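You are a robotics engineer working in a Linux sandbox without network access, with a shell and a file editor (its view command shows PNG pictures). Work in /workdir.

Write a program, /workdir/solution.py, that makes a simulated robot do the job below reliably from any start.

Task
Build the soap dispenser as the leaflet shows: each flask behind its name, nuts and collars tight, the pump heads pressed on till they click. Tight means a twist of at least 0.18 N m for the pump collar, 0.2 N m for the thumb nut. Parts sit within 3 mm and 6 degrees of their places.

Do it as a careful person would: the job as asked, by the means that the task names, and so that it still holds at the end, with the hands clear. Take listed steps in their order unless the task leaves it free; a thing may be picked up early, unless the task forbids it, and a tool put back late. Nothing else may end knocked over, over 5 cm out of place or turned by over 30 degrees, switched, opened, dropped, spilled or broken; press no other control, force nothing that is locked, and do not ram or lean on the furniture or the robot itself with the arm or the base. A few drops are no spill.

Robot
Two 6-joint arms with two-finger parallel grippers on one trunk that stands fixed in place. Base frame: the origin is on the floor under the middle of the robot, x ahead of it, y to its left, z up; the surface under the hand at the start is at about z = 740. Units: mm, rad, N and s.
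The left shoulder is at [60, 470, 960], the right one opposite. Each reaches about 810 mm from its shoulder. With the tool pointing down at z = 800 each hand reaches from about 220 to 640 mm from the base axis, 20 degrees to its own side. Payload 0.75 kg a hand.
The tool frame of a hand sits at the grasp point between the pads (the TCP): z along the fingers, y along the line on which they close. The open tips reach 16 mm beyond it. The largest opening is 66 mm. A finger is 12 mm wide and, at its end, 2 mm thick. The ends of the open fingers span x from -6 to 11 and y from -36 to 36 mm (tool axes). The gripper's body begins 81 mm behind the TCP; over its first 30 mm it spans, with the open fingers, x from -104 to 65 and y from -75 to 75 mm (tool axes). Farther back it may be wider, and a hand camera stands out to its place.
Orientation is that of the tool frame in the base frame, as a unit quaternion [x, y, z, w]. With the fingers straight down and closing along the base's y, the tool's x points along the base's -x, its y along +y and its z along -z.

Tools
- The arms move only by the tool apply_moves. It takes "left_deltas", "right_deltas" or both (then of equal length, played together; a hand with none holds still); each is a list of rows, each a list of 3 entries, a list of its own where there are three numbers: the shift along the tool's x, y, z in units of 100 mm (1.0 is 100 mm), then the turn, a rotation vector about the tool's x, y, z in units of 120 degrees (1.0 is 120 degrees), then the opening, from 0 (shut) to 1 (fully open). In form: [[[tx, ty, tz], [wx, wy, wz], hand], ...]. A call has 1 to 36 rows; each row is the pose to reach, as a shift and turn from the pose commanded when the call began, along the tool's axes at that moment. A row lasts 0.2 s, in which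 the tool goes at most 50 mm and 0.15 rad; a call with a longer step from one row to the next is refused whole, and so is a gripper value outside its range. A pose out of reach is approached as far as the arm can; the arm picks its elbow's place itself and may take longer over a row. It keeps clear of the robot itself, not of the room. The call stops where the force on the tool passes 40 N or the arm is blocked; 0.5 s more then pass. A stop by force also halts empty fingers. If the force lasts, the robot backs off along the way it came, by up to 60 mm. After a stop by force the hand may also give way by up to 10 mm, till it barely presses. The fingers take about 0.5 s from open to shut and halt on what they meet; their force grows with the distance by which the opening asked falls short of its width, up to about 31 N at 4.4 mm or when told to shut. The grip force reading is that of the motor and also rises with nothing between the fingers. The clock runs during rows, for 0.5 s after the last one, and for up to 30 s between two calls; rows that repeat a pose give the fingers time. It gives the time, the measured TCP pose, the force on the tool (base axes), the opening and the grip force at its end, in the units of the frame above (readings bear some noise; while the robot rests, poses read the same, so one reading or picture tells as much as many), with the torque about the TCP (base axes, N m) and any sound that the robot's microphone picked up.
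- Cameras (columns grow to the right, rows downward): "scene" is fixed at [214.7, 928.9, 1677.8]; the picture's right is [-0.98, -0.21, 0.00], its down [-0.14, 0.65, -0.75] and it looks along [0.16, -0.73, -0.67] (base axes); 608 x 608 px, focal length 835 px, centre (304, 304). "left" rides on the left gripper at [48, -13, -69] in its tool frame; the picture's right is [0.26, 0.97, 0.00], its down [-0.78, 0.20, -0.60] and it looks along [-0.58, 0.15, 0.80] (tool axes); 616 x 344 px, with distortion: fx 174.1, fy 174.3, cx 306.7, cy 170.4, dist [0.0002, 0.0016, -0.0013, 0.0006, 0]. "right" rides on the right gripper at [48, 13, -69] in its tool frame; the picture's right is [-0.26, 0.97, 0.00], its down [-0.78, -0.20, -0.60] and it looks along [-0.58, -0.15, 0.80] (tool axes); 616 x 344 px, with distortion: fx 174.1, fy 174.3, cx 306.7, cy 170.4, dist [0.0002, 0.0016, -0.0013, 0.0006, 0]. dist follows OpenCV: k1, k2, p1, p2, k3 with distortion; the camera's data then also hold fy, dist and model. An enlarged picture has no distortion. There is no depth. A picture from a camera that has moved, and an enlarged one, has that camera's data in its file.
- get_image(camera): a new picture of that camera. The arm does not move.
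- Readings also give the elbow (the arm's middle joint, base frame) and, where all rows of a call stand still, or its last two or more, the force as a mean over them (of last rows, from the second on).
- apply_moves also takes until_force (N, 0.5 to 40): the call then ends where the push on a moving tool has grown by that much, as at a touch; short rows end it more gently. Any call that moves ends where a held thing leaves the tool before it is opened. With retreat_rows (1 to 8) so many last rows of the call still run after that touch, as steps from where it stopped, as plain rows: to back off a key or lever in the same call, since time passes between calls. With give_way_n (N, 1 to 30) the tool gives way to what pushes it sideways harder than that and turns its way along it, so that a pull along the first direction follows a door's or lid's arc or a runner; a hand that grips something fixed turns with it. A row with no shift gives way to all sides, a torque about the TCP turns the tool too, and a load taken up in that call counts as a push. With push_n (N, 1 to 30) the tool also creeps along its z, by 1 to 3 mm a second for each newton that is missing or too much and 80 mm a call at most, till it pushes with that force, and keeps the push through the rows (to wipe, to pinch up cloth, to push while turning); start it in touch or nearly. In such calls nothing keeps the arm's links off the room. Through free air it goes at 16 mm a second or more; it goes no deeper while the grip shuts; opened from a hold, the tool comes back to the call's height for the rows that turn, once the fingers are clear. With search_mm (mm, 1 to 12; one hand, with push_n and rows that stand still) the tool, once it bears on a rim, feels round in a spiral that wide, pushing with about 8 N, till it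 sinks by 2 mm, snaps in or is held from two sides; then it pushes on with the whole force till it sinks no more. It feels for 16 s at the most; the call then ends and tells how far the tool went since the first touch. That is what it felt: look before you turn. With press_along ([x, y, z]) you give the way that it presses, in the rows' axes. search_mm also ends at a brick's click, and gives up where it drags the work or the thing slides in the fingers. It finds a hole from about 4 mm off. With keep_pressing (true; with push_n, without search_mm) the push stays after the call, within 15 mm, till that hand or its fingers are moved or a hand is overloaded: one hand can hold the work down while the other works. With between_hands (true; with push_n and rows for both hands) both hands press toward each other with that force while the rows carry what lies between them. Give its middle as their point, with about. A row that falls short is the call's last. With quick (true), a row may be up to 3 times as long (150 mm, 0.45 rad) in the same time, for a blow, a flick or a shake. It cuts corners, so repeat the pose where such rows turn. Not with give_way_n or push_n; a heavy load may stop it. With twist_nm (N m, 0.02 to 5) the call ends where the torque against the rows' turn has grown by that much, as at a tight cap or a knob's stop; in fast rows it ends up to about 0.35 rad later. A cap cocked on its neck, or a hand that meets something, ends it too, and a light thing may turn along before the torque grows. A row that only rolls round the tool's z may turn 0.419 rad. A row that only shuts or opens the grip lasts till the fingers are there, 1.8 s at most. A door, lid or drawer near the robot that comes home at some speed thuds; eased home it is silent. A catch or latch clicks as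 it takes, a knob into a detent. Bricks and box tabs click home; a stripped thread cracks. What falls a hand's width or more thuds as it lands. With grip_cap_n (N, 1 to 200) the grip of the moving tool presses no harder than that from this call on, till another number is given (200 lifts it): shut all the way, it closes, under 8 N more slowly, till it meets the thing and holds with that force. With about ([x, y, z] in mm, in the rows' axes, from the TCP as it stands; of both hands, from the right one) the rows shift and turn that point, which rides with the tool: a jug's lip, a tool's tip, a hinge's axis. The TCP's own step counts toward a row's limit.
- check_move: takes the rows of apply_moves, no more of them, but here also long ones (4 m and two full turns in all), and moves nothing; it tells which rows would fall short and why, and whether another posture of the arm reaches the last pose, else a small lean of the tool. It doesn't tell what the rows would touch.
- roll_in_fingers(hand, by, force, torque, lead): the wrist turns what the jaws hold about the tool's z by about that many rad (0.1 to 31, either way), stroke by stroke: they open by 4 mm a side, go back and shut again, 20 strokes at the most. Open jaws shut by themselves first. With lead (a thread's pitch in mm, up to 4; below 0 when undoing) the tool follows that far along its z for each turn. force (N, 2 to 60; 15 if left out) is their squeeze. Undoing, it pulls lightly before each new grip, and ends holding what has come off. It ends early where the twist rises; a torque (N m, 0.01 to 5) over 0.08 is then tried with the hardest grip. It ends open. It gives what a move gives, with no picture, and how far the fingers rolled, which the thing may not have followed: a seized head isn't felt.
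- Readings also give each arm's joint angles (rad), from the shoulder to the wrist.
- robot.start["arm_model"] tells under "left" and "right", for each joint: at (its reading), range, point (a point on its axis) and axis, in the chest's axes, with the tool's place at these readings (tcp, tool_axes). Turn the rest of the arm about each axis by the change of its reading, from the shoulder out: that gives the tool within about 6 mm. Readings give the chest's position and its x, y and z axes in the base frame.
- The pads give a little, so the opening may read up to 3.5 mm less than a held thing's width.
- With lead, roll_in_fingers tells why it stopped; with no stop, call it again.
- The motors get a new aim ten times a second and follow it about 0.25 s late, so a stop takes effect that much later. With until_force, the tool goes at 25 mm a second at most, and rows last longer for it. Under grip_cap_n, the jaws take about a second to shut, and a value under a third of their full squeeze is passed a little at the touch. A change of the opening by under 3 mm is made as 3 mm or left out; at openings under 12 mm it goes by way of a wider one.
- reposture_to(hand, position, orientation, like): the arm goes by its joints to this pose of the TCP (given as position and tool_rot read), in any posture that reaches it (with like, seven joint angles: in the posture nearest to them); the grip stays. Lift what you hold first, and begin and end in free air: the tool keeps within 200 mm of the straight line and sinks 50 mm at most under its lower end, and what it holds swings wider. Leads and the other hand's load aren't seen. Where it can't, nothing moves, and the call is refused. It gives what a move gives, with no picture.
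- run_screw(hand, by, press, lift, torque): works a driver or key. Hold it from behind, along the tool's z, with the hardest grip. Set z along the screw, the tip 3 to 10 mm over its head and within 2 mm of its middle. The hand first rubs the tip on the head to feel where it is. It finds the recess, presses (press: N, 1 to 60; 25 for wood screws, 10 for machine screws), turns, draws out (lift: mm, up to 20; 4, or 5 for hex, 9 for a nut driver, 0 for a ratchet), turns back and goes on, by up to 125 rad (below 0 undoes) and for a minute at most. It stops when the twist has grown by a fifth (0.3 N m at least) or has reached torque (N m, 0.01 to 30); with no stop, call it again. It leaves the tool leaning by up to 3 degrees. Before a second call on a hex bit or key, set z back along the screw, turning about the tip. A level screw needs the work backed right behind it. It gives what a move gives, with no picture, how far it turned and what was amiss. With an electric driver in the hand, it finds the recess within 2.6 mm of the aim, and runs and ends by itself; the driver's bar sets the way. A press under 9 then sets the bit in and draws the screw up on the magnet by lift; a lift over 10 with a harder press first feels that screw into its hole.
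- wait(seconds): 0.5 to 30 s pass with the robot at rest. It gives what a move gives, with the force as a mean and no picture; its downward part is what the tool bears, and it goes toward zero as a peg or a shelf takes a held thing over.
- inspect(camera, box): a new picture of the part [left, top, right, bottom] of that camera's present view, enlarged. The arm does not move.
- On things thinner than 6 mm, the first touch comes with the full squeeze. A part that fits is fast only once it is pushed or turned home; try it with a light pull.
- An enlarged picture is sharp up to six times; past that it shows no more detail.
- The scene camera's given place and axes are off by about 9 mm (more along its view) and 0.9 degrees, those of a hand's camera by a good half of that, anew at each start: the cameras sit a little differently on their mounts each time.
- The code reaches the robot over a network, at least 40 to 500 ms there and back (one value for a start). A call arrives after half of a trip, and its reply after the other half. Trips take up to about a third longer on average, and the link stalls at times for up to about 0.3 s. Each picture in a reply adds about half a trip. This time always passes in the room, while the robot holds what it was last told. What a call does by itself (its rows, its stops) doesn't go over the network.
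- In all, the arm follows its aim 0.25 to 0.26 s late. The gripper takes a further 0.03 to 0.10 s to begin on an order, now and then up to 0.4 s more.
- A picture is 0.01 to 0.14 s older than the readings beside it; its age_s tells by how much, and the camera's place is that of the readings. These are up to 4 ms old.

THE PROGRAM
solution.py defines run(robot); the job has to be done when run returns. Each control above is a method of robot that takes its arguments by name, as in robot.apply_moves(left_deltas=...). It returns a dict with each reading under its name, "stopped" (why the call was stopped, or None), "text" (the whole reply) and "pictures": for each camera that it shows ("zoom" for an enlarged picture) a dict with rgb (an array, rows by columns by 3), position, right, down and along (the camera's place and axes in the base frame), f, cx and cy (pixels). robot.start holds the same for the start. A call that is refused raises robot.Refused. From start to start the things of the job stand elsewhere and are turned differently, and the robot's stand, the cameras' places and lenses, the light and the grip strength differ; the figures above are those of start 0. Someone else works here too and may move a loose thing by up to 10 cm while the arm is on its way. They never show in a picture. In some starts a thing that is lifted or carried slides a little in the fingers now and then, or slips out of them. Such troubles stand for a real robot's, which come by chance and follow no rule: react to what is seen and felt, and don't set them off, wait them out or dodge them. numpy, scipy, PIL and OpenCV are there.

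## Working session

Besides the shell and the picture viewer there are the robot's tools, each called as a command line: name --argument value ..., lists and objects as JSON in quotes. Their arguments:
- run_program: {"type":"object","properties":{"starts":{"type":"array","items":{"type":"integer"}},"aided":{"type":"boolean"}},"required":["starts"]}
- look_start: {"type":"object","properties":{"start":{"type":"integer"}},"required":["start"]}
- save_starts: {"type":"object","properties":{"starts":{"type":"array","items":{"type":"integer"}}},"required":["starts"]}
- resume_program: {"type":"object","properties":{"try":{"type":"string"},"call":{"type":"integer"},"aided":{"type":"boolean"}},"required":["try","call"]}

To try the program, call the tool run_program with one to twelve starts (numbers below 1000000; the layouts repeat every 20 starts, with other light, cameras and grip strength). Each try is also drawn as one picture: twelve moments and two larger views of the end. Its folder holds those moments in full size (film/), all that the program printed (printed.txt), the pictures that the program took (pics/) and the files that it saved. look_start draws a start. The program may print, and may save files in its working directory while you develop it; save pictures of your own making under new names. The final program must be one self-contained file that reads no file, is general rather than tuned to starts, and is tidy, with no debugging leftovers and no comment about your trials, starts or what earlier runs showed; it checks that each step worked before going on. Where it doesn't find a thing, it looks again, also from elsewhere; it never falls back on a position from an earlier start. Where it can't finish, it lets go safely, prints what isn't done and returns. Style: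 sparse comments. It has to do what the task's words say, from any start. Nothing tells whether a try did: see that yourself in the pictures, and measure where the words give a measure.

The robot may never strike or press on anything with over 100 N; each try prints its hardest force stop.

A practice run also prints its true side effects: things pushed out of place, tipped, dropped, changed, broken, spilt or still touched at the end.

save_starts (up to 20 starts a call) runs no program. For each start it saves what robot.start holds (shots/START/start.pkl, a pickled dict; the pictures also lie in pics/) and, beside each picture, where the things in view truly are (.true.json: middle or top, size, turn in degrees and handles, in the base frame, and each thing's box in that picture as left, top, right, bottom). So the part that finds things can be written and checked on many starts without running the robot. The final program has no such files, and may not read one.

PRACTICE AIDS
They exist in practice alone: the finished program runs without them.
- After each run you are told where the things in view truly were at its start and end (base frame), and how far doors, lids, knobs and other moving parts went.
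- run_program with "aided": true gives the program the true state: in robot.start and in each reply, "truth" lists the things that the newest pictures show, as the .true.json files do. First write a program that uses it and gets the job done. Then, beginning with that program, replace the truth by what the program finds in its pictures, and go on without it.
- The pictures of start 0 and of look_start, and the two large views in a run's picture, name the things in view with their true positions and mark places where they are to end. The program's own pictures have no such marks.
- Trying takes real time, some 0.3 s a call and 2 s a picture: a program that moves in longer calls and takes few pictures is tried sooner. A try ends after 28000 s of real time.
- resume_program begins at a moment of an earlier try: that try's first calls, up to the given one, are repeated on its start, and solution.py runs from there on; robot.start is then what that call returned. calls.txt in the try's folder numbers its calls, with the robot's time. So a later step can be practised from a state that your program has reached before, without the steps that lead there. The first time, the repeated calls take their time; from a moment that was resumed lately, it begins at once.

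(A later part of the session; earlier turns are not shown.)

View /tmp/m.png

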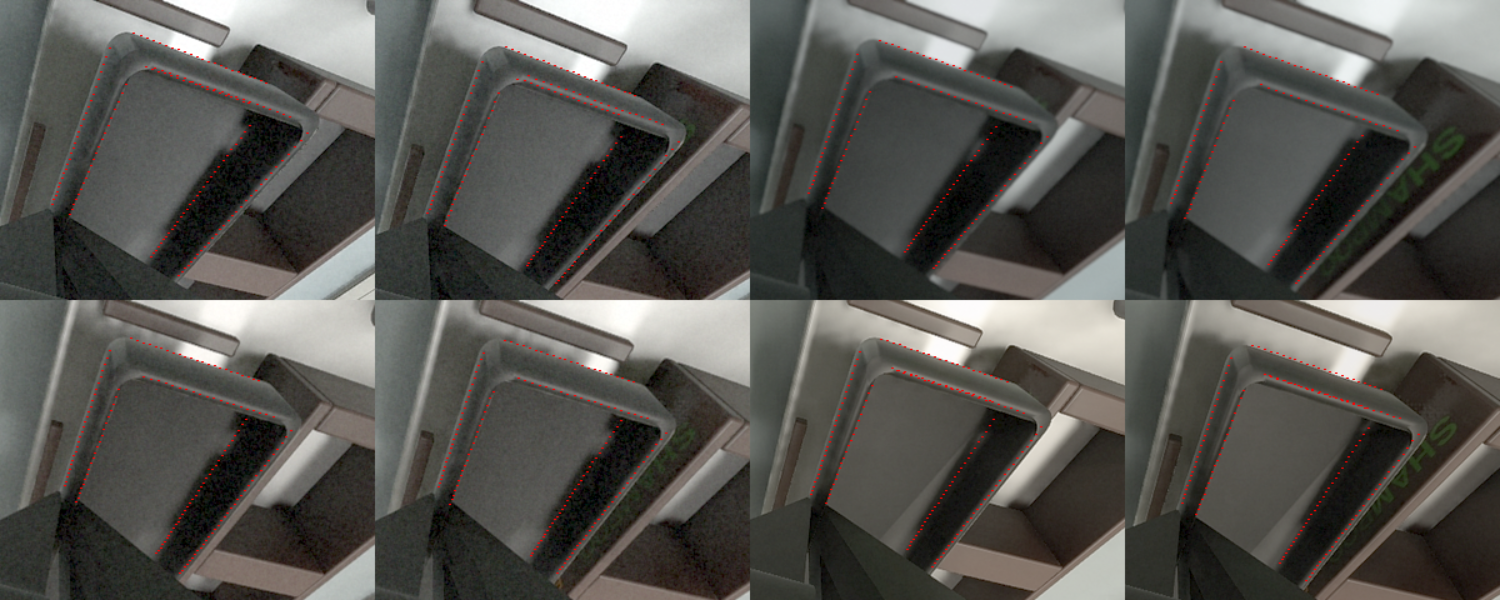

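```bash
cd /workdir && wc -l src/*.py && cat src/10_geom.py src/20_parts.py
```

```text
  220 src/10_geom.py
  177 src/20_parts.py
  149 src/30_vision.py
  277 src/40_arm.py
  236 src/50_scene.py
  132 src/60_plan.py
  340 src/70_work.py
  143 src/80_job.py
   14 src/90_run.py
 1688 total
"""Builds the soap dispenser. Lengths are in mm, angles in rad.

Poses are in the stand's frame unless said otherwise: its origin lies on the floor under the middle
pocket, x points from the tray to the flasks, y to the left and z up.
"""
import cv2
import numpy as np
from scipy.spatial import ConvexHull
from scipy.spatial.transform import Rotation

rad, deg, norm, inv = np.radians, np.degrees, np.linalg.norm, np.linalg.inv
UP = np.array([0.0, 0.0, 1.0])


class Trouble(Exception):
    """A step did not work."""


# Poses

def rot(v):
    return Rotation.from_rotvec(v).as_matrix()


def rotvec(R):
    return Rotation.from_matrix(R).as_rotvec()


def rot_y(a):
    c, s = np.cos(a), np.sin(a)
    return np.array([[c, 0, s], [0, 1, 0], [-s, 0, c]])


def rot_z(a):
    c, s = np.cos(a), np.sin(a)
    return np.array([[c, -s, 0], [s, c, 0], [0, 0, 1]])


def pose(p=(0, 0, 0), R=np.eye(3)):
    T = np.eye(4)
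    T[:3, :3], T[:3, 3] = R, p
    return T


def upright(x, y, z, yaw=0.0):
    x, y, z, yaw = np.broadcast_arrays(x, y, z, yaw)
    return twist(np.stack([x, y, z, 0 * yaw, 0 * yaw, yaw], -1))


def raised(T, dz):
    return pose(dz * UP) @ T


def apply(T, P):
    if T.ndim > 2:
        return P @ T[:, :3, :3].transpose(0, 2, 1) + T[:, None, :3, 3]
    return np.asarray(P, float) @ T[:3, :3].T + T[:3, 3]


def twist(x):
    x = np.array(x, float)
    T = np.tile(np.eye(4), x.shape[:-1] + (1, 1))
    T[..., :3, :3], T[..., :3, 3] = rot(x[..., 3:]), x[..., :3]
    return T


def untwist(T):
    return np.r_[T[:3, 3], rotvec(T[:3, :3])]


def about(point, motion):
    return pose(point) @ motion @ pose(-np.asarray(point, float))


def blend(A, B, s):
    turn = rot(s * rotvec(B[:3, :3] @ A[:3, :3].T))
    return pose(A[:3, 3] + s * (B[:3, 3] - A[:3, 3]), turn @ A[:3, :3])


def yaw_of(T):
    return np.arctan2(T[1, 0] - T[0, 1], T[0, 0] + T[1, 1])


def azimuth_of(H):
    return np.arctan2(-H[0, 1], H[1, 1])


def lean_of(T):
    return np.arccos(np.clip(T[2, 2], -1, 1))


def wrap(a, period=2 * np.pi):
    return (a + period / 2) % period - period / 2


def grid(*axes):
    return np.array(np.meshgrid(*axes, indexing='ij'), float).reshape(len(axes), -1).T


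def span(reach, step):
    return np.arange(-int(reach / step), int(reach / step) + 1) * step


# Shapes

class Shape:
    """A rigid thing: convex solids that hide and collide, and the edges that a camera sees."""

    def __init__(self, step):
        self.step = step
        self.solids, self.marks, self.cones = [], [], []

    def spread(self, length):
        n = max(2, int(length / self.step + 0.37))
        return (np.arange(n) + 0.5) / n

    def line(self, a, b, face=(0, 0, 0)):
        """An edge; a rounded one shows only while the face with this normal is turned away."""
        a, b = np.asarray(a, float), np.asarray(b, float)
        s = self.spread(norm(b - a))[:, None]
        self.marks.append((a + s * (b - a), np.tile((b - a) / len(s), (len(s), 1)), np.arange(len(s)), face))

    def frame(self, x0, x1, y0, y1, z, cut=0.0, lip=0):
        """A level rectangle; lip is 1 for the outer and -1 for the inner edge of a rounded rim."""
        for x, y, out in ((x0, y0, -lip), (x1, y1, lip)):
            self.line((x, y0 + cut, z), (x, y1 - cut, z), (out, 0, 0))
            self.line((x0 + cut, y, z), (x1 - cut, y, z), (0, out, 0))

    def ring(self, r, z, x=0.0, y=0.0):
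        a = 2 * np.pi * self.spread(max(2 * np.pi * r, 16 * self.step))
        c, s = r * np.cos(a), r * np.sin(a)
        steps = np.c_[-s, c, 0 * a] * 2 * np.pi / len(a)
        self.marks.append((np.c_[x + c, y + s, z + 0 * a], steps, np.arange(len(a)), (0, 0, 0)))

    def solid(self, corners):
        corners = np.asarray(corners, float)
        planes = np.unique(ConvexHull(corners).equations.round(5), axis=0)
        middle = (corners.min(0) + corners.max(0)) / 2
        self.solids.append((corners, planes, middle, norm(corners - middle, axis=1).max()))

    def block(self, x0, x1, y0, y1, z0, z1):
        self.solid(grid((x0, x1), (y0, y1), (z0, z1)))

    def box(self, x0, x1, y0, y1, z0, z1, solid=True):
        if solid:
            self.block(x0, x1, y0, y1, z0, z1)
        self.frame(x0, x1, y0, y1, z0)
        self.frame(x0, x1, y0, y1, z1)
        if z1 - z0 > 9:
            for x, y in grid((x0, x1), (y0, y1)):
                self.line((x, y, z0), (x, y, z1))

    def cone(self, r0, z0, r1, z1, x=0.0, y=0.0, solid=True, outline=True):
        if outline:
            self.cones.append((r0, z0, r1, z1, x, y, self.spread(z1 - z0)))
        if solid:
            a = np.arange(16) * np.pi / 8
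            self.solid(np.vstack([np.c_[x + r * np.cos(a), y + r * np.sin(a), z + 0 * a]
                                  for r, z in ((r0, z0), (r1, z1))]))

    def corners(self):
        return np.vstack([solid[0] for solid in self.solids])

    def edges(self, eye):
        """Edge points, the step along the edge at each, and each point's number on its edge."""
        marks = [(P, D, number) for P, D, number, face in self.marks if (eye - P[0]) @ face <= 0]
        for r0, z0, r1, z1, x, y, s in self.cones:
            at_eye = r0 + (r1 - r0) * (eye[2] - z0) / (z1 - z0)
            cos = at_eye / max(np.hypot(eye[0] - x, eye[1] - y), 1e-6)
            for side in (-1, 1) if abs(cos) < 0.95 else ():
                a = np.arctan2(eye[1] - y, eye[0] - x) + side * np.arccos(cos)
                p0 = np.array([x + r0 * np.cos(a), y + r0 * np.sin(a), z0])
                d = np.array([x + r1 * np.cos(a), y + r1 * np.sin(a), z1]) - p0
                marks.append((p0 + s[:, None] * d, np.tile(d / len(s), (len(s), 1)), np.arange(len(s))))
        return [np.concatenate(column) for column in zip(*marks)]

    def hides(self, eye, P, grow):
        hidden = np.zeros(len(P), bool)
        D = P - eye
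        length = np.einsum('ij,ij->i', D, D)
        for _, planes, middle, radius in self.solids:
            off = np.clip(D @ (middle - eye) / length, 0, 1)[:, None] * D + eye - middle
            near = np.flatnonzero((np.einsum('ij,ij->i', off, off) < (radius + grow + 1) ** 2) & ~hidden)
            if len(near):
                slope = D[near] @ planes[:, :3].T
                slope[np.abs(slope) < 1e-9] = 1e-9
                t = (grow - planes[:, 3] - planes[:, :3] @ eye) / slope
                hidden[near] = np.where(slope < 0, t, 0).max(1).clip(0) < np.where(slope > 0, t, 1).min(1).clip(None, 1)
        return hidden

    def skin(self, step):
        """Points spread over the solids' faces."""
        points = []
        for corners, *_ in self.solids:
            for a, b, c in corners[ConvexHull(corners).simplices]:
                n = int(max(norm(b - a), norm(c - a), norm(c - b)) / step * 2) + 2
                uv = grid(*[np.linspace(0, 1, n)] * 2)
                points.append(a + uv[uv.sum(1) < 1.001] @ [b - a, c - a])
        points = np.vstack([self.corners()] + points)
        return points[np.unique(np.round(points / step), axis=0, return_index=True)[1]]


class Group:
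    """Several shapes, each with its pose, seen as one."""

    def __init__(self, members):
        self.members = [(shape, T, inv(T)) for shape, T in members]

    def edges(self, eye):
        marks = []
        for shape, T, back in self.members:
            P, D, number = shape.edges(apply(back, eye))
            marks.append((apply(T, P), D @ T[:3, :3].T, number))
        return [np.concatenate(column) for column in zip(*marks)]

    def hides(self, eye, P, grow):
        hidden = np.zeros(len(P), bool)
        for shape, _, back in self.members:
            hidden[~hidden] = shape.hides(apply(back, eye), apply(back, P[~hidden]), grow)
        return hidden


TABLE_TOP, BOARD_TOP, PLATE_TOP, CRADLE_TOP = 740.0, 752.0, 764.0, 799.3
POST_TOP, STUD_TOP, NECK_TOP, INSERT_SEAT = 854.1, 872.1, 878.0, 777.9
BOARD_NEAR, BOARD_FAR, BOARD_SIDE = -240.3, 77.8, 338.8
POCKETS, STUDS, TRAY_X = (60.0, 0.0, -60.0), (110.1, -110.1), -59.05
FLASKS = ('shampoo flask', 'body wash flask', 'lotion flask')
YOKE_REST = upright(-205.3, 0, 764)
RACK_PLACES = [upright(34.9, y, 755.6) for y in (-190.3, -245.4, -300.4)]


def floor_at(x, y):
    return np.where((x > BOARD_NEAR) & (x < BOARD_FAR) & (np.abs(y) < BOARD_SIDE), BOARD_TOP, TABLE_TOP)


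def on_plate(T):
    return -90 < T[0, 3] < 39 and abs(T[1, 3]) < 125


def board_shape():
    s = Shape(4.0)
    s.box(BOARD_NEAR, BOARD_FAR, -BOARD_SIDE, BOARD_SIDE, TABLE_TOP, BOARD_TOP)
    return s


def blocks_shape():
    s = Shape(2.0)
    for y in (-85, 85):
        s.block(-229, -181.5, y - 5, y + 5, BOARD_TOP, PLATE_TOP)
    return s


def base_shape():
    s = Shape(2.0)
    s.box(-89.4, 38.4, -124.1, 124.1, BOARD_TOP, PLATE_TOP)
    for rail in ((-86.05, -81.3, -49.75, 49.75), (-36.8, -32.2, -49.75, 49.75),
                 (-80.0, -38.2, 86.3, 90.9), (-80.0, -38.2, -90.9, -86.3)):
        s.box(*rail, PLATE_TOP, 768.3)
    s.box(-26.5, 26.5, -89.9, 89.9, PLATE_TOP, CRADLE_TOP, solid=False)
    for m in (-1, 1):
        s.block(m * 23.05, m * 26.5, -89.9, 89.9, PLATE_TOP, CRADLE_TOP)
        s.block(-26.5, 26.5, m * 23.05, m * 36.95, PLATE_TOP, CRADLE_TOP)
        s.block(-26.5, 26.5, m * 83.05, m * 89.9, PLATE_TOP, CRADLE_TOP)
    for y in POCKETS:
        for z in (PLATE_TOP, CRADLE_TOP):
            s.frame(-23.05, 23.05, y - 23.05, y + 23.05, z)
    for y in STUDS:
        s.cone(5.97, PLATE_TOP, 5.97, POST_TOP, 0, y)
        s.cone(2.97, POST_TOP, 2.97, STUD_TOP - 1.2, 0, y)
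        for r, z in ((5.97, PLATE_TOP), (5.97, POST_TOP), (2.0, STUD_TOP)):
            s.ring(r, z, 0, y)
    return s


def rack_shape():
    s = Shape(2.0)
    s.box(17.2, 52.7, -330.15, -160.5, 850.8, 855.4)
    for y in (-330.15, -168.0):
        s.box(17.2, 52.7, y, y + 7.5, BOARD_TOP, 850.8)
    return s


def yoke_shape():
    s = Shape(1.5)
    s.box(-20.7, 20.7, -122.8, 122.8, 0, 5)
    for y in POCKETS:
        s.ring(13.3, 5, 0, y)
    for y in STUDS:
        s.ring(3.9, 5, 0, y)
    return s


def knurled_shape(radius, rim, bore, height, chamfer):
    s = Shape(0.8)
    s.cone(radius, 1, radius, height - chamfer)
    s.cone(rim, 0, rim, height, outline=False)
    for r, z in ((rim, height), (bore, height), (radius, 0.5)):
        s.ring(r, z)
    return s


def head_shape():
    s = Shape(0.8)
    for cone in ((9.3, 0, 9.3, 12.9), (12.44, 12.9, 12.44, 19.8), (12.44, 19.8, 11.04, 22)):
        s.cone(*cone)
    for r, z in ((9.3, 0), (12.44, 12.9), (11.04, 22)):
        s.ring(r, z)
    s.box(-33.35, -10, -3.16, 3.16, 14.5, 20.6)
    return s


def insert_shape():
    s = Shape(1.0)
    for cone in ((2.87, 0, 2.87, 63.4), (2.87, 63.4, 7.87, 70.6), (7.87, 70.6, 7.87, 99.6),
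                 (6.95, 101.7, 6.95, 118.9), (3.35, 119.6, 3.35, 130.3)):
        s.cone(*cone)
    s.cone(11.3, 99.6, 11.3, 101.7, outline=False)
    for r, z in ((11.3, 99.6), (11.3, 101.7), (6.95, 101.7), (6.5, 119.6), (2.66, 131)):
        s.ring(r, z)
    return s


def flask_shape():
    s = Shape(1.5)
    s.solid(np.r_[grid((-21.8, 21.8), (-19, 19), (0, 88.5)), grid((-19, 19), (-21.8, 21.8), (0, 88.5))])
    for x, y in grid((-18.8, 18.8), (-18.8, 18.8)):
        s.cone(3, 3, 3, 85.5, x, y, solid=False)
    s.frame(-21.1, 21.1, -21.1, 21.1, 0.7, 3)
    s.frame(-20.9, 20.9, -20.9, 20.9, 88.5, 3)
    s.cone(12, 92, 12, 114)
    s.ring(11.45, 114)
    s.ring(9.84, 114)
    for side in range(4):
        label = grid([21.82], (-17.6, 17.6), (44.5, 78.8))[[0, 1, 3, 2]] @ rot_z(side * np.pi / 2)
        for k in range(4):
            s.line(label[k], label[k - 1])
    return s


def tray_shape():
    s = Shape(1.5)
    s.block(-20.3, 20.3, -84.3, 84.3, 1.1, 6.2)
    for m in (-1, 1):
        s.block(m * 18.45, m * 20.3, -84.3, 84.3, 1.1, 17.8)
        s.block(-20.3, 20.3, m * 82.45, m * 84.3, 1.1, 17.8)
    for inset, z, lip in ((0.7, 1.1, 0), (0.45, 17.7, 1), (2.55, 17.8, -1), (4.55, 6.2, 0)):
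        s.frame(inset - 21, 21 - inset, inset - 85, 85 - inset, z, 3, lip)
    return s


def finger_shape(side):
    """The shut finger on one side, in the hand's frame: the tool's, but centred on the tips."""
    def inner(x, z):
        return np.array([x, side * 0.1 * (16 - z), z])

    def outer(x, y, z):
        return np.array([x, side * y, z])

    s = Shape(0.8)
    front, back, tip = inner(5.74, 16), inner(-4.3, 16), outer(5.74, 1.68, 16)
    heel, knuckle, palm, window = inner(-28.6, -52), outer(16.24, 24.9, -37), inner(16.5, -39), inner(-0.5, -1.7)
    s.solid([front, back, tip, heel, knuckle, palm, outer(-4.3, 1.68, 16), outer(-28.6, 24.9, -52),
             inner(10, -60), outer(10, 26, -60)])
    root = (17, -39), (22, -50), (22, -58), (16, -68), (16, -85), (-25, -85), (-28, -55)
    s.solid([inner(x, z) for x, z in root] + [outer(x, 27, z) for x, z in root])
    for a, b, part in ((front, back, 1), (back, heel, 0.92), (tip, knuckle, 0.9), (front, palm, 0.9),
                       (window, inner(-18.6, -52), 1), (window, inner(6.04, -35), 1)):
        s.line(a, a + part * (b - a))
    return s


def palm_shape():
    s = Shape(1.0)
    s.block(-28, 26, -76, 76, -104, -80)
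    s.block(-32, 26, -26, 26, -215, -104)
    s.block(-107, -32, -24, 24, -135, -92)
    s.solid([(x, y, z) for x, z in ((38, -75), (52, -63), (64, -78), (52, -90), (24, -92)) for y in (-23, 23)])
    return s


BOARD, BLOCKS, BASE, RACK = board_shape(), blocks_shape(), base_shape(), rack_shape()
SHAPES = {'tray': tray_shape(), 'flask': flask_shape(), 'yoke': yoke_shape(), 'head': head_shape(),
          'insert': insert_shape(), 'nut': knurled_shape(13.17, 12.68, 3.23, 13, 1),
          'collar': knurled_shape(16.7, 15.86, 7.46, 16, 2)}
LEAFLET_SKIN = grid(np.arange(125, 240, 3), span(300, 3), [1010])
BASE_SKIN, BOARD_SKIN = BASE.skin(3.0), np.vstack([RACK.skin(3.0), BLOCKS.skin(3.0), LEAFLET_SKIN])
FINGERS = {side: finger_shape(side) for side in (-1, 1)}
FINGER_SKINS = {side: finger.skin(3.5) for side, finger in FINGERS.items()}
PALM_SKIN = palm_shape().skin(8.0)


def fingers(width):
    return Group([(finger, pose((0, side * width / 2, 0))) for side, finger in FINGERS.items()])


def hand_skin(width):
    return np.vstack([skin + (0, side * width / 2, 0) for side, skin in FINGER_SKINS.items()] + [PALM_SKIN])
```

```bash
cd /workdir && cat src/30_vision.py src/40_arm.py
```

```text
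# Pictures

class View:
    """One undistorted picture with its edge strengths."""

    def __init__(self, picture):
        self.rgb = np.ascontiguousarray(picture['rgb'])
        self.f, self.centre = picture['f'], np.array([picture['cx'], picture['cy']]) - 0.5
        self.size = np.array(self.rgb.shape[1::-1])
        self.read = pose(picture['position'], np.c_[picture['right'], picture['down'], picture['along']])
        self.read[:3, :3] = Rotation.from_matrix(self.read[:3, :3]).as_matrix()
        self.tone = cv2.GaussianBlur(self.rgb.astype(np.float32) + 45, (0, 0), 0.7)
        self.fields = {}

    def project(self, X):
        return X[..., :2] / np.maximum(X[..., 2:], 1.0) * self.f + self.centre

    def inside(self, uv, border=3):
        return np.all((uv >= border) & (uv < self.size - 1 - border), axis=-1)

    def outline(self, X, D, number, spacing):
        """Thins edge points (camera frame) to the spacing; gives their indices, pixels and normals."""
        uv = self.project(X)
        along = self.project(X + D) - uv
        step = norm(along, axis=1)
        stride = np.clip(np.round(spacing / np.maximum(step, 1e-3)), 1, 1000).astype(int)
        keep = np.flatnonzero((X[:, 2] > 15) & self.inside(uv) & (step > 0.02) & (number % stride == stride // 2))
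        along = along[keep] / step[keep, None]
        return keep, uv[keep], np.c_[-along[:, 1], along[:, 0]]

    def crossings(self, uv, normal, reach):
        """Offsets and strengths of the edges that lie across each normal."""
        s = np.arange(-reach - 2, reach + 3, dtype=np.float32)
        profile = 0
        for side in (-1.5, 0, 1.5):
            start = uv + side * np.c_[normal[:, 1], -normal[:, 0]]
            x, y = [(start[:, k, None] + s * normal[:, k, None]).astype(np.float32) for k in (0, 1)]
            profile = profile + cv2.remap(self.tone, x, y, cv2.INTER_LINEAR, borderMode=cv2.BORDER_REPLICATE)
        slope = (profile[:, 2:] - profile[:, :-2]) / 2
        g = np.sqrt(slope.mean(2) ** 2 + 2 * slope.var(2))
        a, b, c = g[:, :-2], g[:, 1:-1], g[:, 2:]
        strength = b / profile[:, 2:-2].mean(2)
        peak = (b > a) & (b >= c) & (strength > 0.011)
        offset = s[2:-2] + 0.5 * (a - c) / np.minimum(a - 2 * b + c, -1e-9) * peak
        return offset, strength * peak

    def field(self, blur):
        """Edge evidence for eight directions, spread by blur pixels."""
        if blur not in self.fields:
            gx, gy = [cv2.Sobel(np.log(self.tone), -1, *d, scale=0.125) for d in ((1, 0), (0, 1))]
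            xx, yy, xy = (gx * gx).mean(2), (gy * gy).mean(2), (gx * gy).mean(2)
            angle = 0.5 * np.arctan2(2 * xy, xx - yy)
            strength = np.clip((np.sqrt(xx + yy) - 0.008) / 0.03, 0, 1)
            layers = []
            for k in range(8):
                e = strength * np.maximum(np.cos(2 * angle - k * np.pi / 4), 0) ** 4
                e = cv2.GaussianBlur(e, (0, 0), blur) - 0.8 * cv2.GaussianBlur(e, (0, 0), 3 * blur + 2)
                layers.append(np.minimum(e * max(1, 0.8 * blur), 0.6))
            self.fields[blur] = np.array(layers, np.float32)
        return self.fields[blur]


def seen_edges(shape, T, others):
    """The shape's edge points that a camera sees; T and the poses in others are in its frame."""
    eye = inv(T)[:3, 3]
    P, D, number = shape.edges(eye)
    keep = np.flatnonzero(~shape.hides(eye, P, -0.25))
    for other, place, grow in others:
        back = inv(place)
        keep = keep[~other.hides(back[:3, 3], apply(back @ T, P[keep]), grow)]
    return P[keep], D[keep], number[keep]


def rate(view, shape, T, others, candidates, blur, points=250):
    """How well the edges seen at T fit the picture at each of the candidate poses."""
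    P, D, number = seen_edges(shape, T, others)
    keep = view.outline(apply(T, P), D @ T[:3, :3].T, number, 2.0)[0]
    if len(keep) < 6:
        return np.zeros(len(candidates))
    keep = keep[np.linspace(0, len(keep) - 1, min(points, len(keep))).astype(int)]
    P, D, field = P[keep].astype(np.float32), D[keep].astype(np.float32), view.field(blur)
    scores = []
    for k in range(0, len(candidates), 1000):
        C = candidates[k:k + 1000].astype(np.float32)
        R = C[:, :3, :3].transpose(0, 2, 1)
        X = P @ R + C[:, None, :3, 3]
        uv = view.project(X)
        along = view.project(X + D @ R) - uv
        layer = np.round(np.arctan2(along[..., 0], -along[..., 1]) * 8 / np.pi).astype(int) % 8
        ok = view.inside(uv, 1) & (X[..., 2] > 15)
        u, v = np.moveaxis(np.where(ok[..., None], uv + 0.5, 0).astype(int), 2, 0)
        scores.append((field[layer, v, u] * ok).mean(1))
    return np.concatenate(scores)


class Fit:
    """A pose in the camera's frame, with the share and count of edge points found and the uncertainty."""

    def __init__(self, T, share, count, cov):
        self.T, self.share, self.count, self.cov = T, share, count, cov


def fit(views, shape, T, others, frame, spread, reaches, prior=None):
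    """Moves the shape onto the pictures' edges.

    The six degrees of freedom are those of frame; spread gives their deviations or covariance about prior.
    reaches are the search distances in turn, in pixels of the whole picture.
    """
    to_frame = inv(frame)
    prior = T if prior is None else prior
    stiff = inv(spread if np.ndim(spread) == 2 else np.diag(np.square(spread)))
    for turn, reach in enumerate(reaches):
        if turn % 3 == 0:
            P, D, number = seen_edges(shape, T, others)
        X = apply(T, P)
        sets, taken = [], np.zeros(len(P), bool)
        for view in sorted(views, key=lambda v: -v.f):
            keep, uv, normal = view.outline(X, D @ T[:3, :3].T, number, 4.0)
            fresh = ~taken[keep]
            taken |= view.inside(view.project(X), 8)
            if fresh.any():
                wide = max(reach * view.f / 175, 1.6)
                sets.append((view, P[keep[fresh]], uv[fresh], normal[fresh], wide,
                             *view.crossings(uv[fresh], normal[fresh], int(wide + 1.5))))
        if not sets:
            return Fit(T, 0.0, 0, inv(stiff))
        for narrow in (0.7, 0.5, 0.4, 0.33):
            H, b = stiff.copy(), -stiff @ untwist(to_frame @ T @ inv(prior) @ frame)
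            found = total = 0
            for view, points, uv, normal, wide, offset, strength in sets:
                X = apply(T, points)
                scale = view.f / X[:, 2]
                miss = offset - np.einsum('ij,ij->i', view.project(X) - uv, normal)[:, None]
                floor = np.hypot(0.5, 0.12 * scale)
                window = np.maximum(wide * narrow, floor)[:, None]
                merit = np.sqrt(np.minimum(strength, 0.1) * 10) * np.exp(-0.5 * (miss / window) ** 2)
                best = np.arange(len(X)), merit.argmax(1)
                miss, weight = miss[best], merit[best] / (8 * floor ** 2)
                g = np.c_[normal, -np.einsum('ij,ij->i', normal, X[:, :2]) / X[:, 2]] * scale[:, None]
                g = g @ frame[:3, :3]
                J = np.c_[g, np.cross(apply(to_frame, X), g)]
                H += J.T @ (J * weight[:, None])
                b += J.T @ (weight * miss)
                found += np.sum((weight > 0) & (np.abs(miss) < 2 * floor))
                total += len(X)
            T = frame @ twist(np.linalg.solve(H, b)) @ to_frame @ T
    return Fit(T, found / total, found, inv(H))


# Arms

UPPER_ARM, ELBOW_OFFSET, FOREARM, TOOL = 300.0, 59.55, 300.0, 199.75
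LOW_LIMITS = np.array([-2.9, -1.6, 0.5, -2.8, 0.22, -2.9])
HIGH_LIMITS = np.array([2.9, 1.16, 2.7, 2.8, 2.1, 2.9])
STIFFNESS = 1000 * np.array([100, 220, 230, 50, 85, 15])
HAND_IN_TOOL = twist([2.7, -0.1, 0.5, 0, rad(-0.35), 0])
FULL_WIDTH = 66.0
PIVOT = (0, 0, 800)


def aim(point, azimuth, tilt, anchor=(0, 0, 0)):
    """The hand with anchor at point, its fingers tilted from straight down toward azimuth."""
    return pose(point, rot_z(azimuth) @ rot_y(np.pi - tilt)) @ pose(-np.asarray(anchor, float))


class Chain:
    """An arm's kinematics in the robot's base frame."""

    def __init__(self, side):
        self.sign = 1 if side == 'right' else -1
        self.shoulder = np.array([60.0, -470.0 * self.sign, 960.0])

    def forward(self, q):
        R = rot_z(self.sign * q[0]) @ rot_y(q[1])
        wrist = self.shoulder + R @ (ELBOW_OFFSET, 0, UPPER_ARM) + R @ rot_y(q[2]) @ (0, 0, FOREARM)
        R = R @ rot_y(q[2]) @ rot_z(self.sign * q[3]) @ rot_y(q[4]) @ rot_z(self.sign * q[5])
        return pose(wrist + TOOL * R[:, 2], R)

    def inverse(self, T):
        """The joints for one pose or many; a pose out of reach gives a straight elbow."""
        x, y, z = np.moveaxis(T[..., :3, 3] - TOOL * T[..., :3, 2] - self.shoulder, -1, 0)
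        upper, slant = np.hypot(UPPER_ARM, ELBOW_OFFSET), np.arctan2(ELBOW_OFFSET, UPPER_ARM)
        bend = np.arccos(np.clip((x * x + y * y + z * z - upper ** 2 - FOREARM ** 2) / (2 * upper * FOREARM), -1, 1))
        waist = np.arctan2(y, x)
        lift = np.arctan2(np.hypot(x, y), z) - np.arctan2(FOREARM * np.sin(bend), upper + FOREARM * np.cos(bend))
        forearm = Rotation.from_euler('ZY', np.stack([waist, lift + bend], -1)).as_matrix()
        M = np.swapaxes(forearm, -1, -2) @ T[..., :3, :3]
        return np.stack([self.sign * waist, lift - slant, bend + slant,
                         self.sign * np.arctan2(M[..., 1, 2], M[..., 0, 2]), np.arccos(M[..., 2, 2].clip(-1, 1)),
                         self.sign * np.arctan2(M[..., 2, 1], -M[..., 2, 0])], -1)


class Calibration:
    """Kalman filter for where the hand truly is, given the joint readings.

    Its state: the board's pose, lasting joint offsets, joint errors that hold only nearby, and the
    board's shift and turn under the stand, which may slide on it.
    """
    NEARBY = rad([0.08, 0.1, 0.1, 0.25, 0.25, 0.25])

    def __init__(self, chain, board):
        self.chain, self.start, self.last = chain, inv(board), np.zeros(6)
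        self.state = np.zeros(21)
        self.cov = np.diag(np.r_[40, 40, 3, rad([0.4, 0.4, 6, 1.5, 1.5, 1.5, 2.5, 2.5, 2.5]), self.NEARBY, 0, 0, 0] ** 2)

    @staticmethod
    def board(state):
        return pose((*state[18:20], 0), rot_z(state[20]))

    def base(self, state):
        return self.board(state) @ about(PIVOT, twist(state[:6])) @ self.start

    def hand(self, q, state=None):
        state = self.state if state is None else state
        return self.base(state) @ self.chain.forward(q + state[6:12] + state[12:18]) @ HAND_IN_TOOL

    def joints(self, H):
        tool = inv(self.base(self.state)) @ H @ inv(HAND_IN_TOOL)
        return self.chain.inverse(tool) - self.state[6:12] - self.state[12:18]

    def loosen(self, shift):
        """Allows for the stand having slid by about that much, and the board by less."""
        k = [18, 19, 20, 0, 1, 5]
        self.cov[k, k] += (shift / np.array([1, 1, 120, 3, 3, 900])) ** 2

    @property
    def loose(self):
        return self.cov[18, 18] + self.cov[19, 19] > 2.5

    def adopt(self, other):
        """Takes over what the other arm knows of the stand's sliding."""
        if other.state[18:].any():
            self.state[18:] = other.state[18:]
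            self.loosen(1.5)

    def slopes(self, q, state, H, on_stand):
        """How far the hand lies from H, and how that changes with the state."""
        free, back = np.r_[np.ones(18), np.full(3, on_stand)], inv(H)
        state = np.where(free, state, self.state)
        miss = untwist(back @ self.hand(q, state))
        return miss, np.array([untwist(back @ self.hand(q, state + d)) - miss for d in 1e-5 * np.diag(free)]).T / 1e-5

    def carried(self, q):
        """The state and its covariance after a move to q."""
        moved = np.abs(q - self.last).max()
        kept = 0.9 * np.exp(-moved / 0.5) if moved else 1.0
        fade, renewed = np.ones(21), np.zeros(21)
        fade[12:18], renewed[12:18] = kept, (1 - kept ** 2) * self.NEARBY ** 2
        return self.state * fade, self.cov * np.outer(fade, fade) + np.diag(renewed)

    def spread(self, q, on_stand):
        """The covariance of the hand's pose against the stand or the board, in the hand's frame."""
        J = self.slopes(q, self.state, self.hand(q), on_stand)[1]
        return J @ self.carried(q)[1] @ J.T

    def update(self, q, H, cov, on_stand):
        """Takes in a hand pose seen against the stand or the board."""
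        before, P = self.carried(q)
        state = before
        for _ in range(3):
            miss, J = self.slopes(q, state, H, on_stand)
            gain = P @ J.T @ inv(J @ P @ J.T + cov)
            state = before - gain @ (miss + J @ (before - state))
        kept = np.eye(21) - gain @ J
        self.state, self.cov, self.last = state, kept @ P @ kept.T + gain @ cov @ gain.T, q.copy()


class Arm:
    """One arm. held is the thing in its fingers and load that thing's pose in the hand's frame."""

    def __init__(self, robot, side):
        self.robot, self.side, self.chain = robot, side, Chain(side)
        self.clicked = False
        self.note(robot.start)
        self.command, self.opening = self.q.copy(), FULL_WIDTH
        self.held = self.load = None
        self.calibration = Calibration(self.chain, pose((520, 40, 0)))
        self.size = np.array(robot.start['pictures'][side]['rgb'].shape[1::-1], float)
        self.lens = self.picture()
        self.mount = inv(self.chain.forward(self.q) @ HAND_IN_TOOL) @ self.lens.read

    def note(self, reply):
        self.reply = reply
        T = pose(reply[self.side + '_position'], Rotation.from_quat(reply[self.side + '_tool_rot']).as_matrix())
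        self.q = self.chain.inverse(T)
        self.width, self.push = reply[self.side + '_grip_width'], reply[self.side + '_ft_force'][2]
        heard = ' '.join(line for line in reply['text'].split('\n') if line.startswith('heard'))
        self.clicked |= 'snap' in heard or 'click' in heard

    @property
    def hand(self):
        return self.calibration.hand(self.q)

    @property
    def camera(self):
        return self.hand @ self.mount

    def play(self, path, openings=None, **options):
        """Runs a row for each set of joints, or several for a long step; False if a twist ended it."""
        poses, grips = [self.chain.forward(self.command)], []
        for q, self.opening in zip(path, openings or [self.opening] * len(path)):
            last, T = poses[-1], self.chain.forward(q)
            step = untwist(inv(last) @ T)
            n = int(max(norm(step[:3]) / 49, norm(step[3:]) / 0.147)) + 1
            poses += [blend(last, T, (k + 1) / n) for k in range(n)]
            grips += [float(self.opening / FULL_WIDTH)] * n
        for k in range(0, len(grips), 36):
            steps = [untwist(inv(poses[k]) @ T) for T in poses[k + 1:k + 37]]
            rows = [[(s[:3] / 100).tolist(), (s[3:] / rad(120)).tolist(), grip] for s, grip in zip(steps, grips[k:])]
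            self.note(self.robot.apply_moves(**{self.side + '_deltas': rows}, **options))
            if self.reply['stopped'] or 'out of reach' in self.reply['text']:
                self.command = self.q.copy()
                if 'torque grew' in self.reply['text']:
                    return False
                raise Trouble(f'the {self.side} arm was stopped: {self.reply["stopped"] or "out of reach"}')
        self.command = np.array(path[-1])
        return True

    def lead(self, q, heading):
        """What to command beyond q against friction and sag, for joints heading one way or the other."""
        wrist = apply(self.chain.forward(q), (0, 0, -TOOL))
        load = norm((wrist - self.chain.shoulder)[:2]) / 560
        return rad(heading * (0.22, 0.15 + 0.4 * load, 0.25, 0.05, 0.1, 0.35) - np.array([0, load - 0.45, -0.15, 0, 0.4, 0]))

    def rows(self, waypoints, speed=40.0, turn=0.12):
        """Commands that lead through the joint waypoints with at most this shift and turn a row."""
        fine = np.vstack([np.linspace(a, b, 12)[1:] for a, b in zip([self.q, *waypoints], waypoints)])
        fine = np.vstack([self.q, fine])
        poses = [self.chain.forward(q) for q in fine]
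        steps = np.array([untwist(inv(a) @ b) for a, b in zip(poses, poses[1:])])
        time = np.r_[0, np.cumsum(np.maximum(norm(steps[:, :3], axis=1) / speed, norm(steps[:, 3:], axis=1) / turn))]
        path = np.array([np.interp(np.linspace(0, time[-1], int(time[-1]) + 2), time, joint) for joint in fine.T]).T
        heading, rows = np.zeros(6), []
        for before, q in zip(path, path[1:]):
            heading = np.clip(heading + (q - before) / rad(0.25), -1, 1)
            rows.append(q + self.lead(q, heading))
        return rows

    def move(self, waypoints, speed=40.0, turn=0.12, trust=0.25):
        """Goes through free air. The robot's commanded pose strays from ours, as the miss at the end shows."""
        self.play(self.rows(waypoints, speed, turn))
        miss = (self.chain.forward(self.q) - self.chain.forward(waypoints[-1]))[:3, 3]
        self.command = self.chain.inverse(pose(trust * miss.clip(-8, 8)) @ self.chain.forward(self.command))

    def joints(self, H):
        """The joints for a hand pose, which is drawn toward the shoulder where it is out of reach."""
        shoulder = apply(self.calibration.base(self.calibration.state), self.chain.shoulder)
        back = (shoulder - apply(H, (0, 0, -TOOL))) * (1, 1, 0)
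        for step in range(0, 300, 3):
            q = self.calibration.joints(pose(step * back / norm(back)) @ H)
            if q[2] >= LOW_LIMITS[2]:
                break
        return q.clip(LOW_LIMITS, HIGH_LIMITS)

    def line(self, A, B):
        """Joint waypoints from just after hand pose A straight to B."""
        n = int(norm((B - A)[:3, 3]) / 25) + 1
        return [self.joints(blend(A, B, (k + 1) / n)) for k in range(n)]

    def arc(self, H, axis, angle, drift=np.zeros(3)):
        """Joint waypoints that swing hand pose H round an upright axis, which drifts meanwhile."""
        parts = np.linspace(0, 1, int(abs(angle) / 0.1) + 2)[1:]
        return [self.joints(about(axis, upright(*(s * drift), s * angle)) @ H) for s in parts]

    def nudge(self, *motions):
        """Moves the command by each motion in turn; the arm follows such small steps most truly."""
        base, T = self.calibration.base(self.calibration.state), self.chain.forward(self.command)
        self.play([self.chain.inverse(inv(base) @ motion @ base @ T) for motion in motions])

    def shift(self, offset):
        self.nudge(pose(offset))

    def turn_to(self, H, point, down=0.0):
        """Turns the hand about the upright through a point of its frame until it heads like H."""
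        for _ in range(5):
            miss = rotvec(H[:3, :3] @ self.hand[:3, :3].T)[2]
            if abs(miss) < rad(0.3):
                break
            self.nudge(about(apply(self.hand, point), upright(0, 0, -down, miss)))

    def strain(self, point, force):
        """How far the joints' command has to lead them to push with this force at a point of the hand."""
        moved = np.array([apply(self.calibration.hand(self.q + d), point) for d in 1e-5 * np.eye(6)])
        return (moved - apply(self.hand, point)) / 1e-5 @ force / STIFFNESS

    def outward(self):
        """The level direction from the shoulder to the hand."""
        d = (self.hand[:3, 3] - apply(self.calibration.base(self.calibration.state), self.chain.shoulder)) * (1, 1, 0)
        return d / norm(d)

    def lower(self, point, goal, least, rim=0.0):
        """Lowers a point of the hand's frame toward the goal until it bears on something; gives its height.

        It ends at the height least at the latest, and goes slowly where it may meet a rim.
        """
        error, idle = apply(self.hand, point) - goal, 0.0
        for _ in range(60):
            height = error[2]
            if height < least or idle > 4 and (height < 2 or self.push > 4.6) or idle > 24 or self.push > 16:
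                break
            down = np.clip(0.45 * (height - rim), 2.2, 12) if height > rim - 8 else np.clip(0.5 * height, 2.2, 7)
            self.shift(np.r_[-0.65 * error[:2], -down])
            error = apply(self.hand, point) - goal
            idle = idle + down if height - error[2] < 0.2 * down else 0.0
        return error[2]

    def relax(self):
        """Commands the pose that the arm is in, so that it presses on nothing."""
        self.play([self.q + self.lead(self.q, np.array([0, 0.5, 0, 0, 0, 0]))])

    def grip(self, opening):
        self.play([self.command], [opening])

    def picture(self, points=None, margin=8.0):
        """The whole view, or the part of it that shows the points."""
        low, high = np.zeros(2), self.size
        if points is not None:
            X = apply(inv(self.camera), points)
            uv, pad = self.lens.project(X), margin * self.lens.f / X[:, 2:].clip(40)
            a, b = np.clip((uv - pad).min(0), low, high), np.clip((uv + pad).max(0), low, high)
            size = high * np.clip(((b - a) / high).max(), 1 / 6, 1)
            low = np.clip((a + b - size) / 2, 0, high - size)
            high = low + size
        return View(self.robot.inspect(camera=self.side, box=[int(v) for v in np.r_[low, high]])['pictures']['zoom'])
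```

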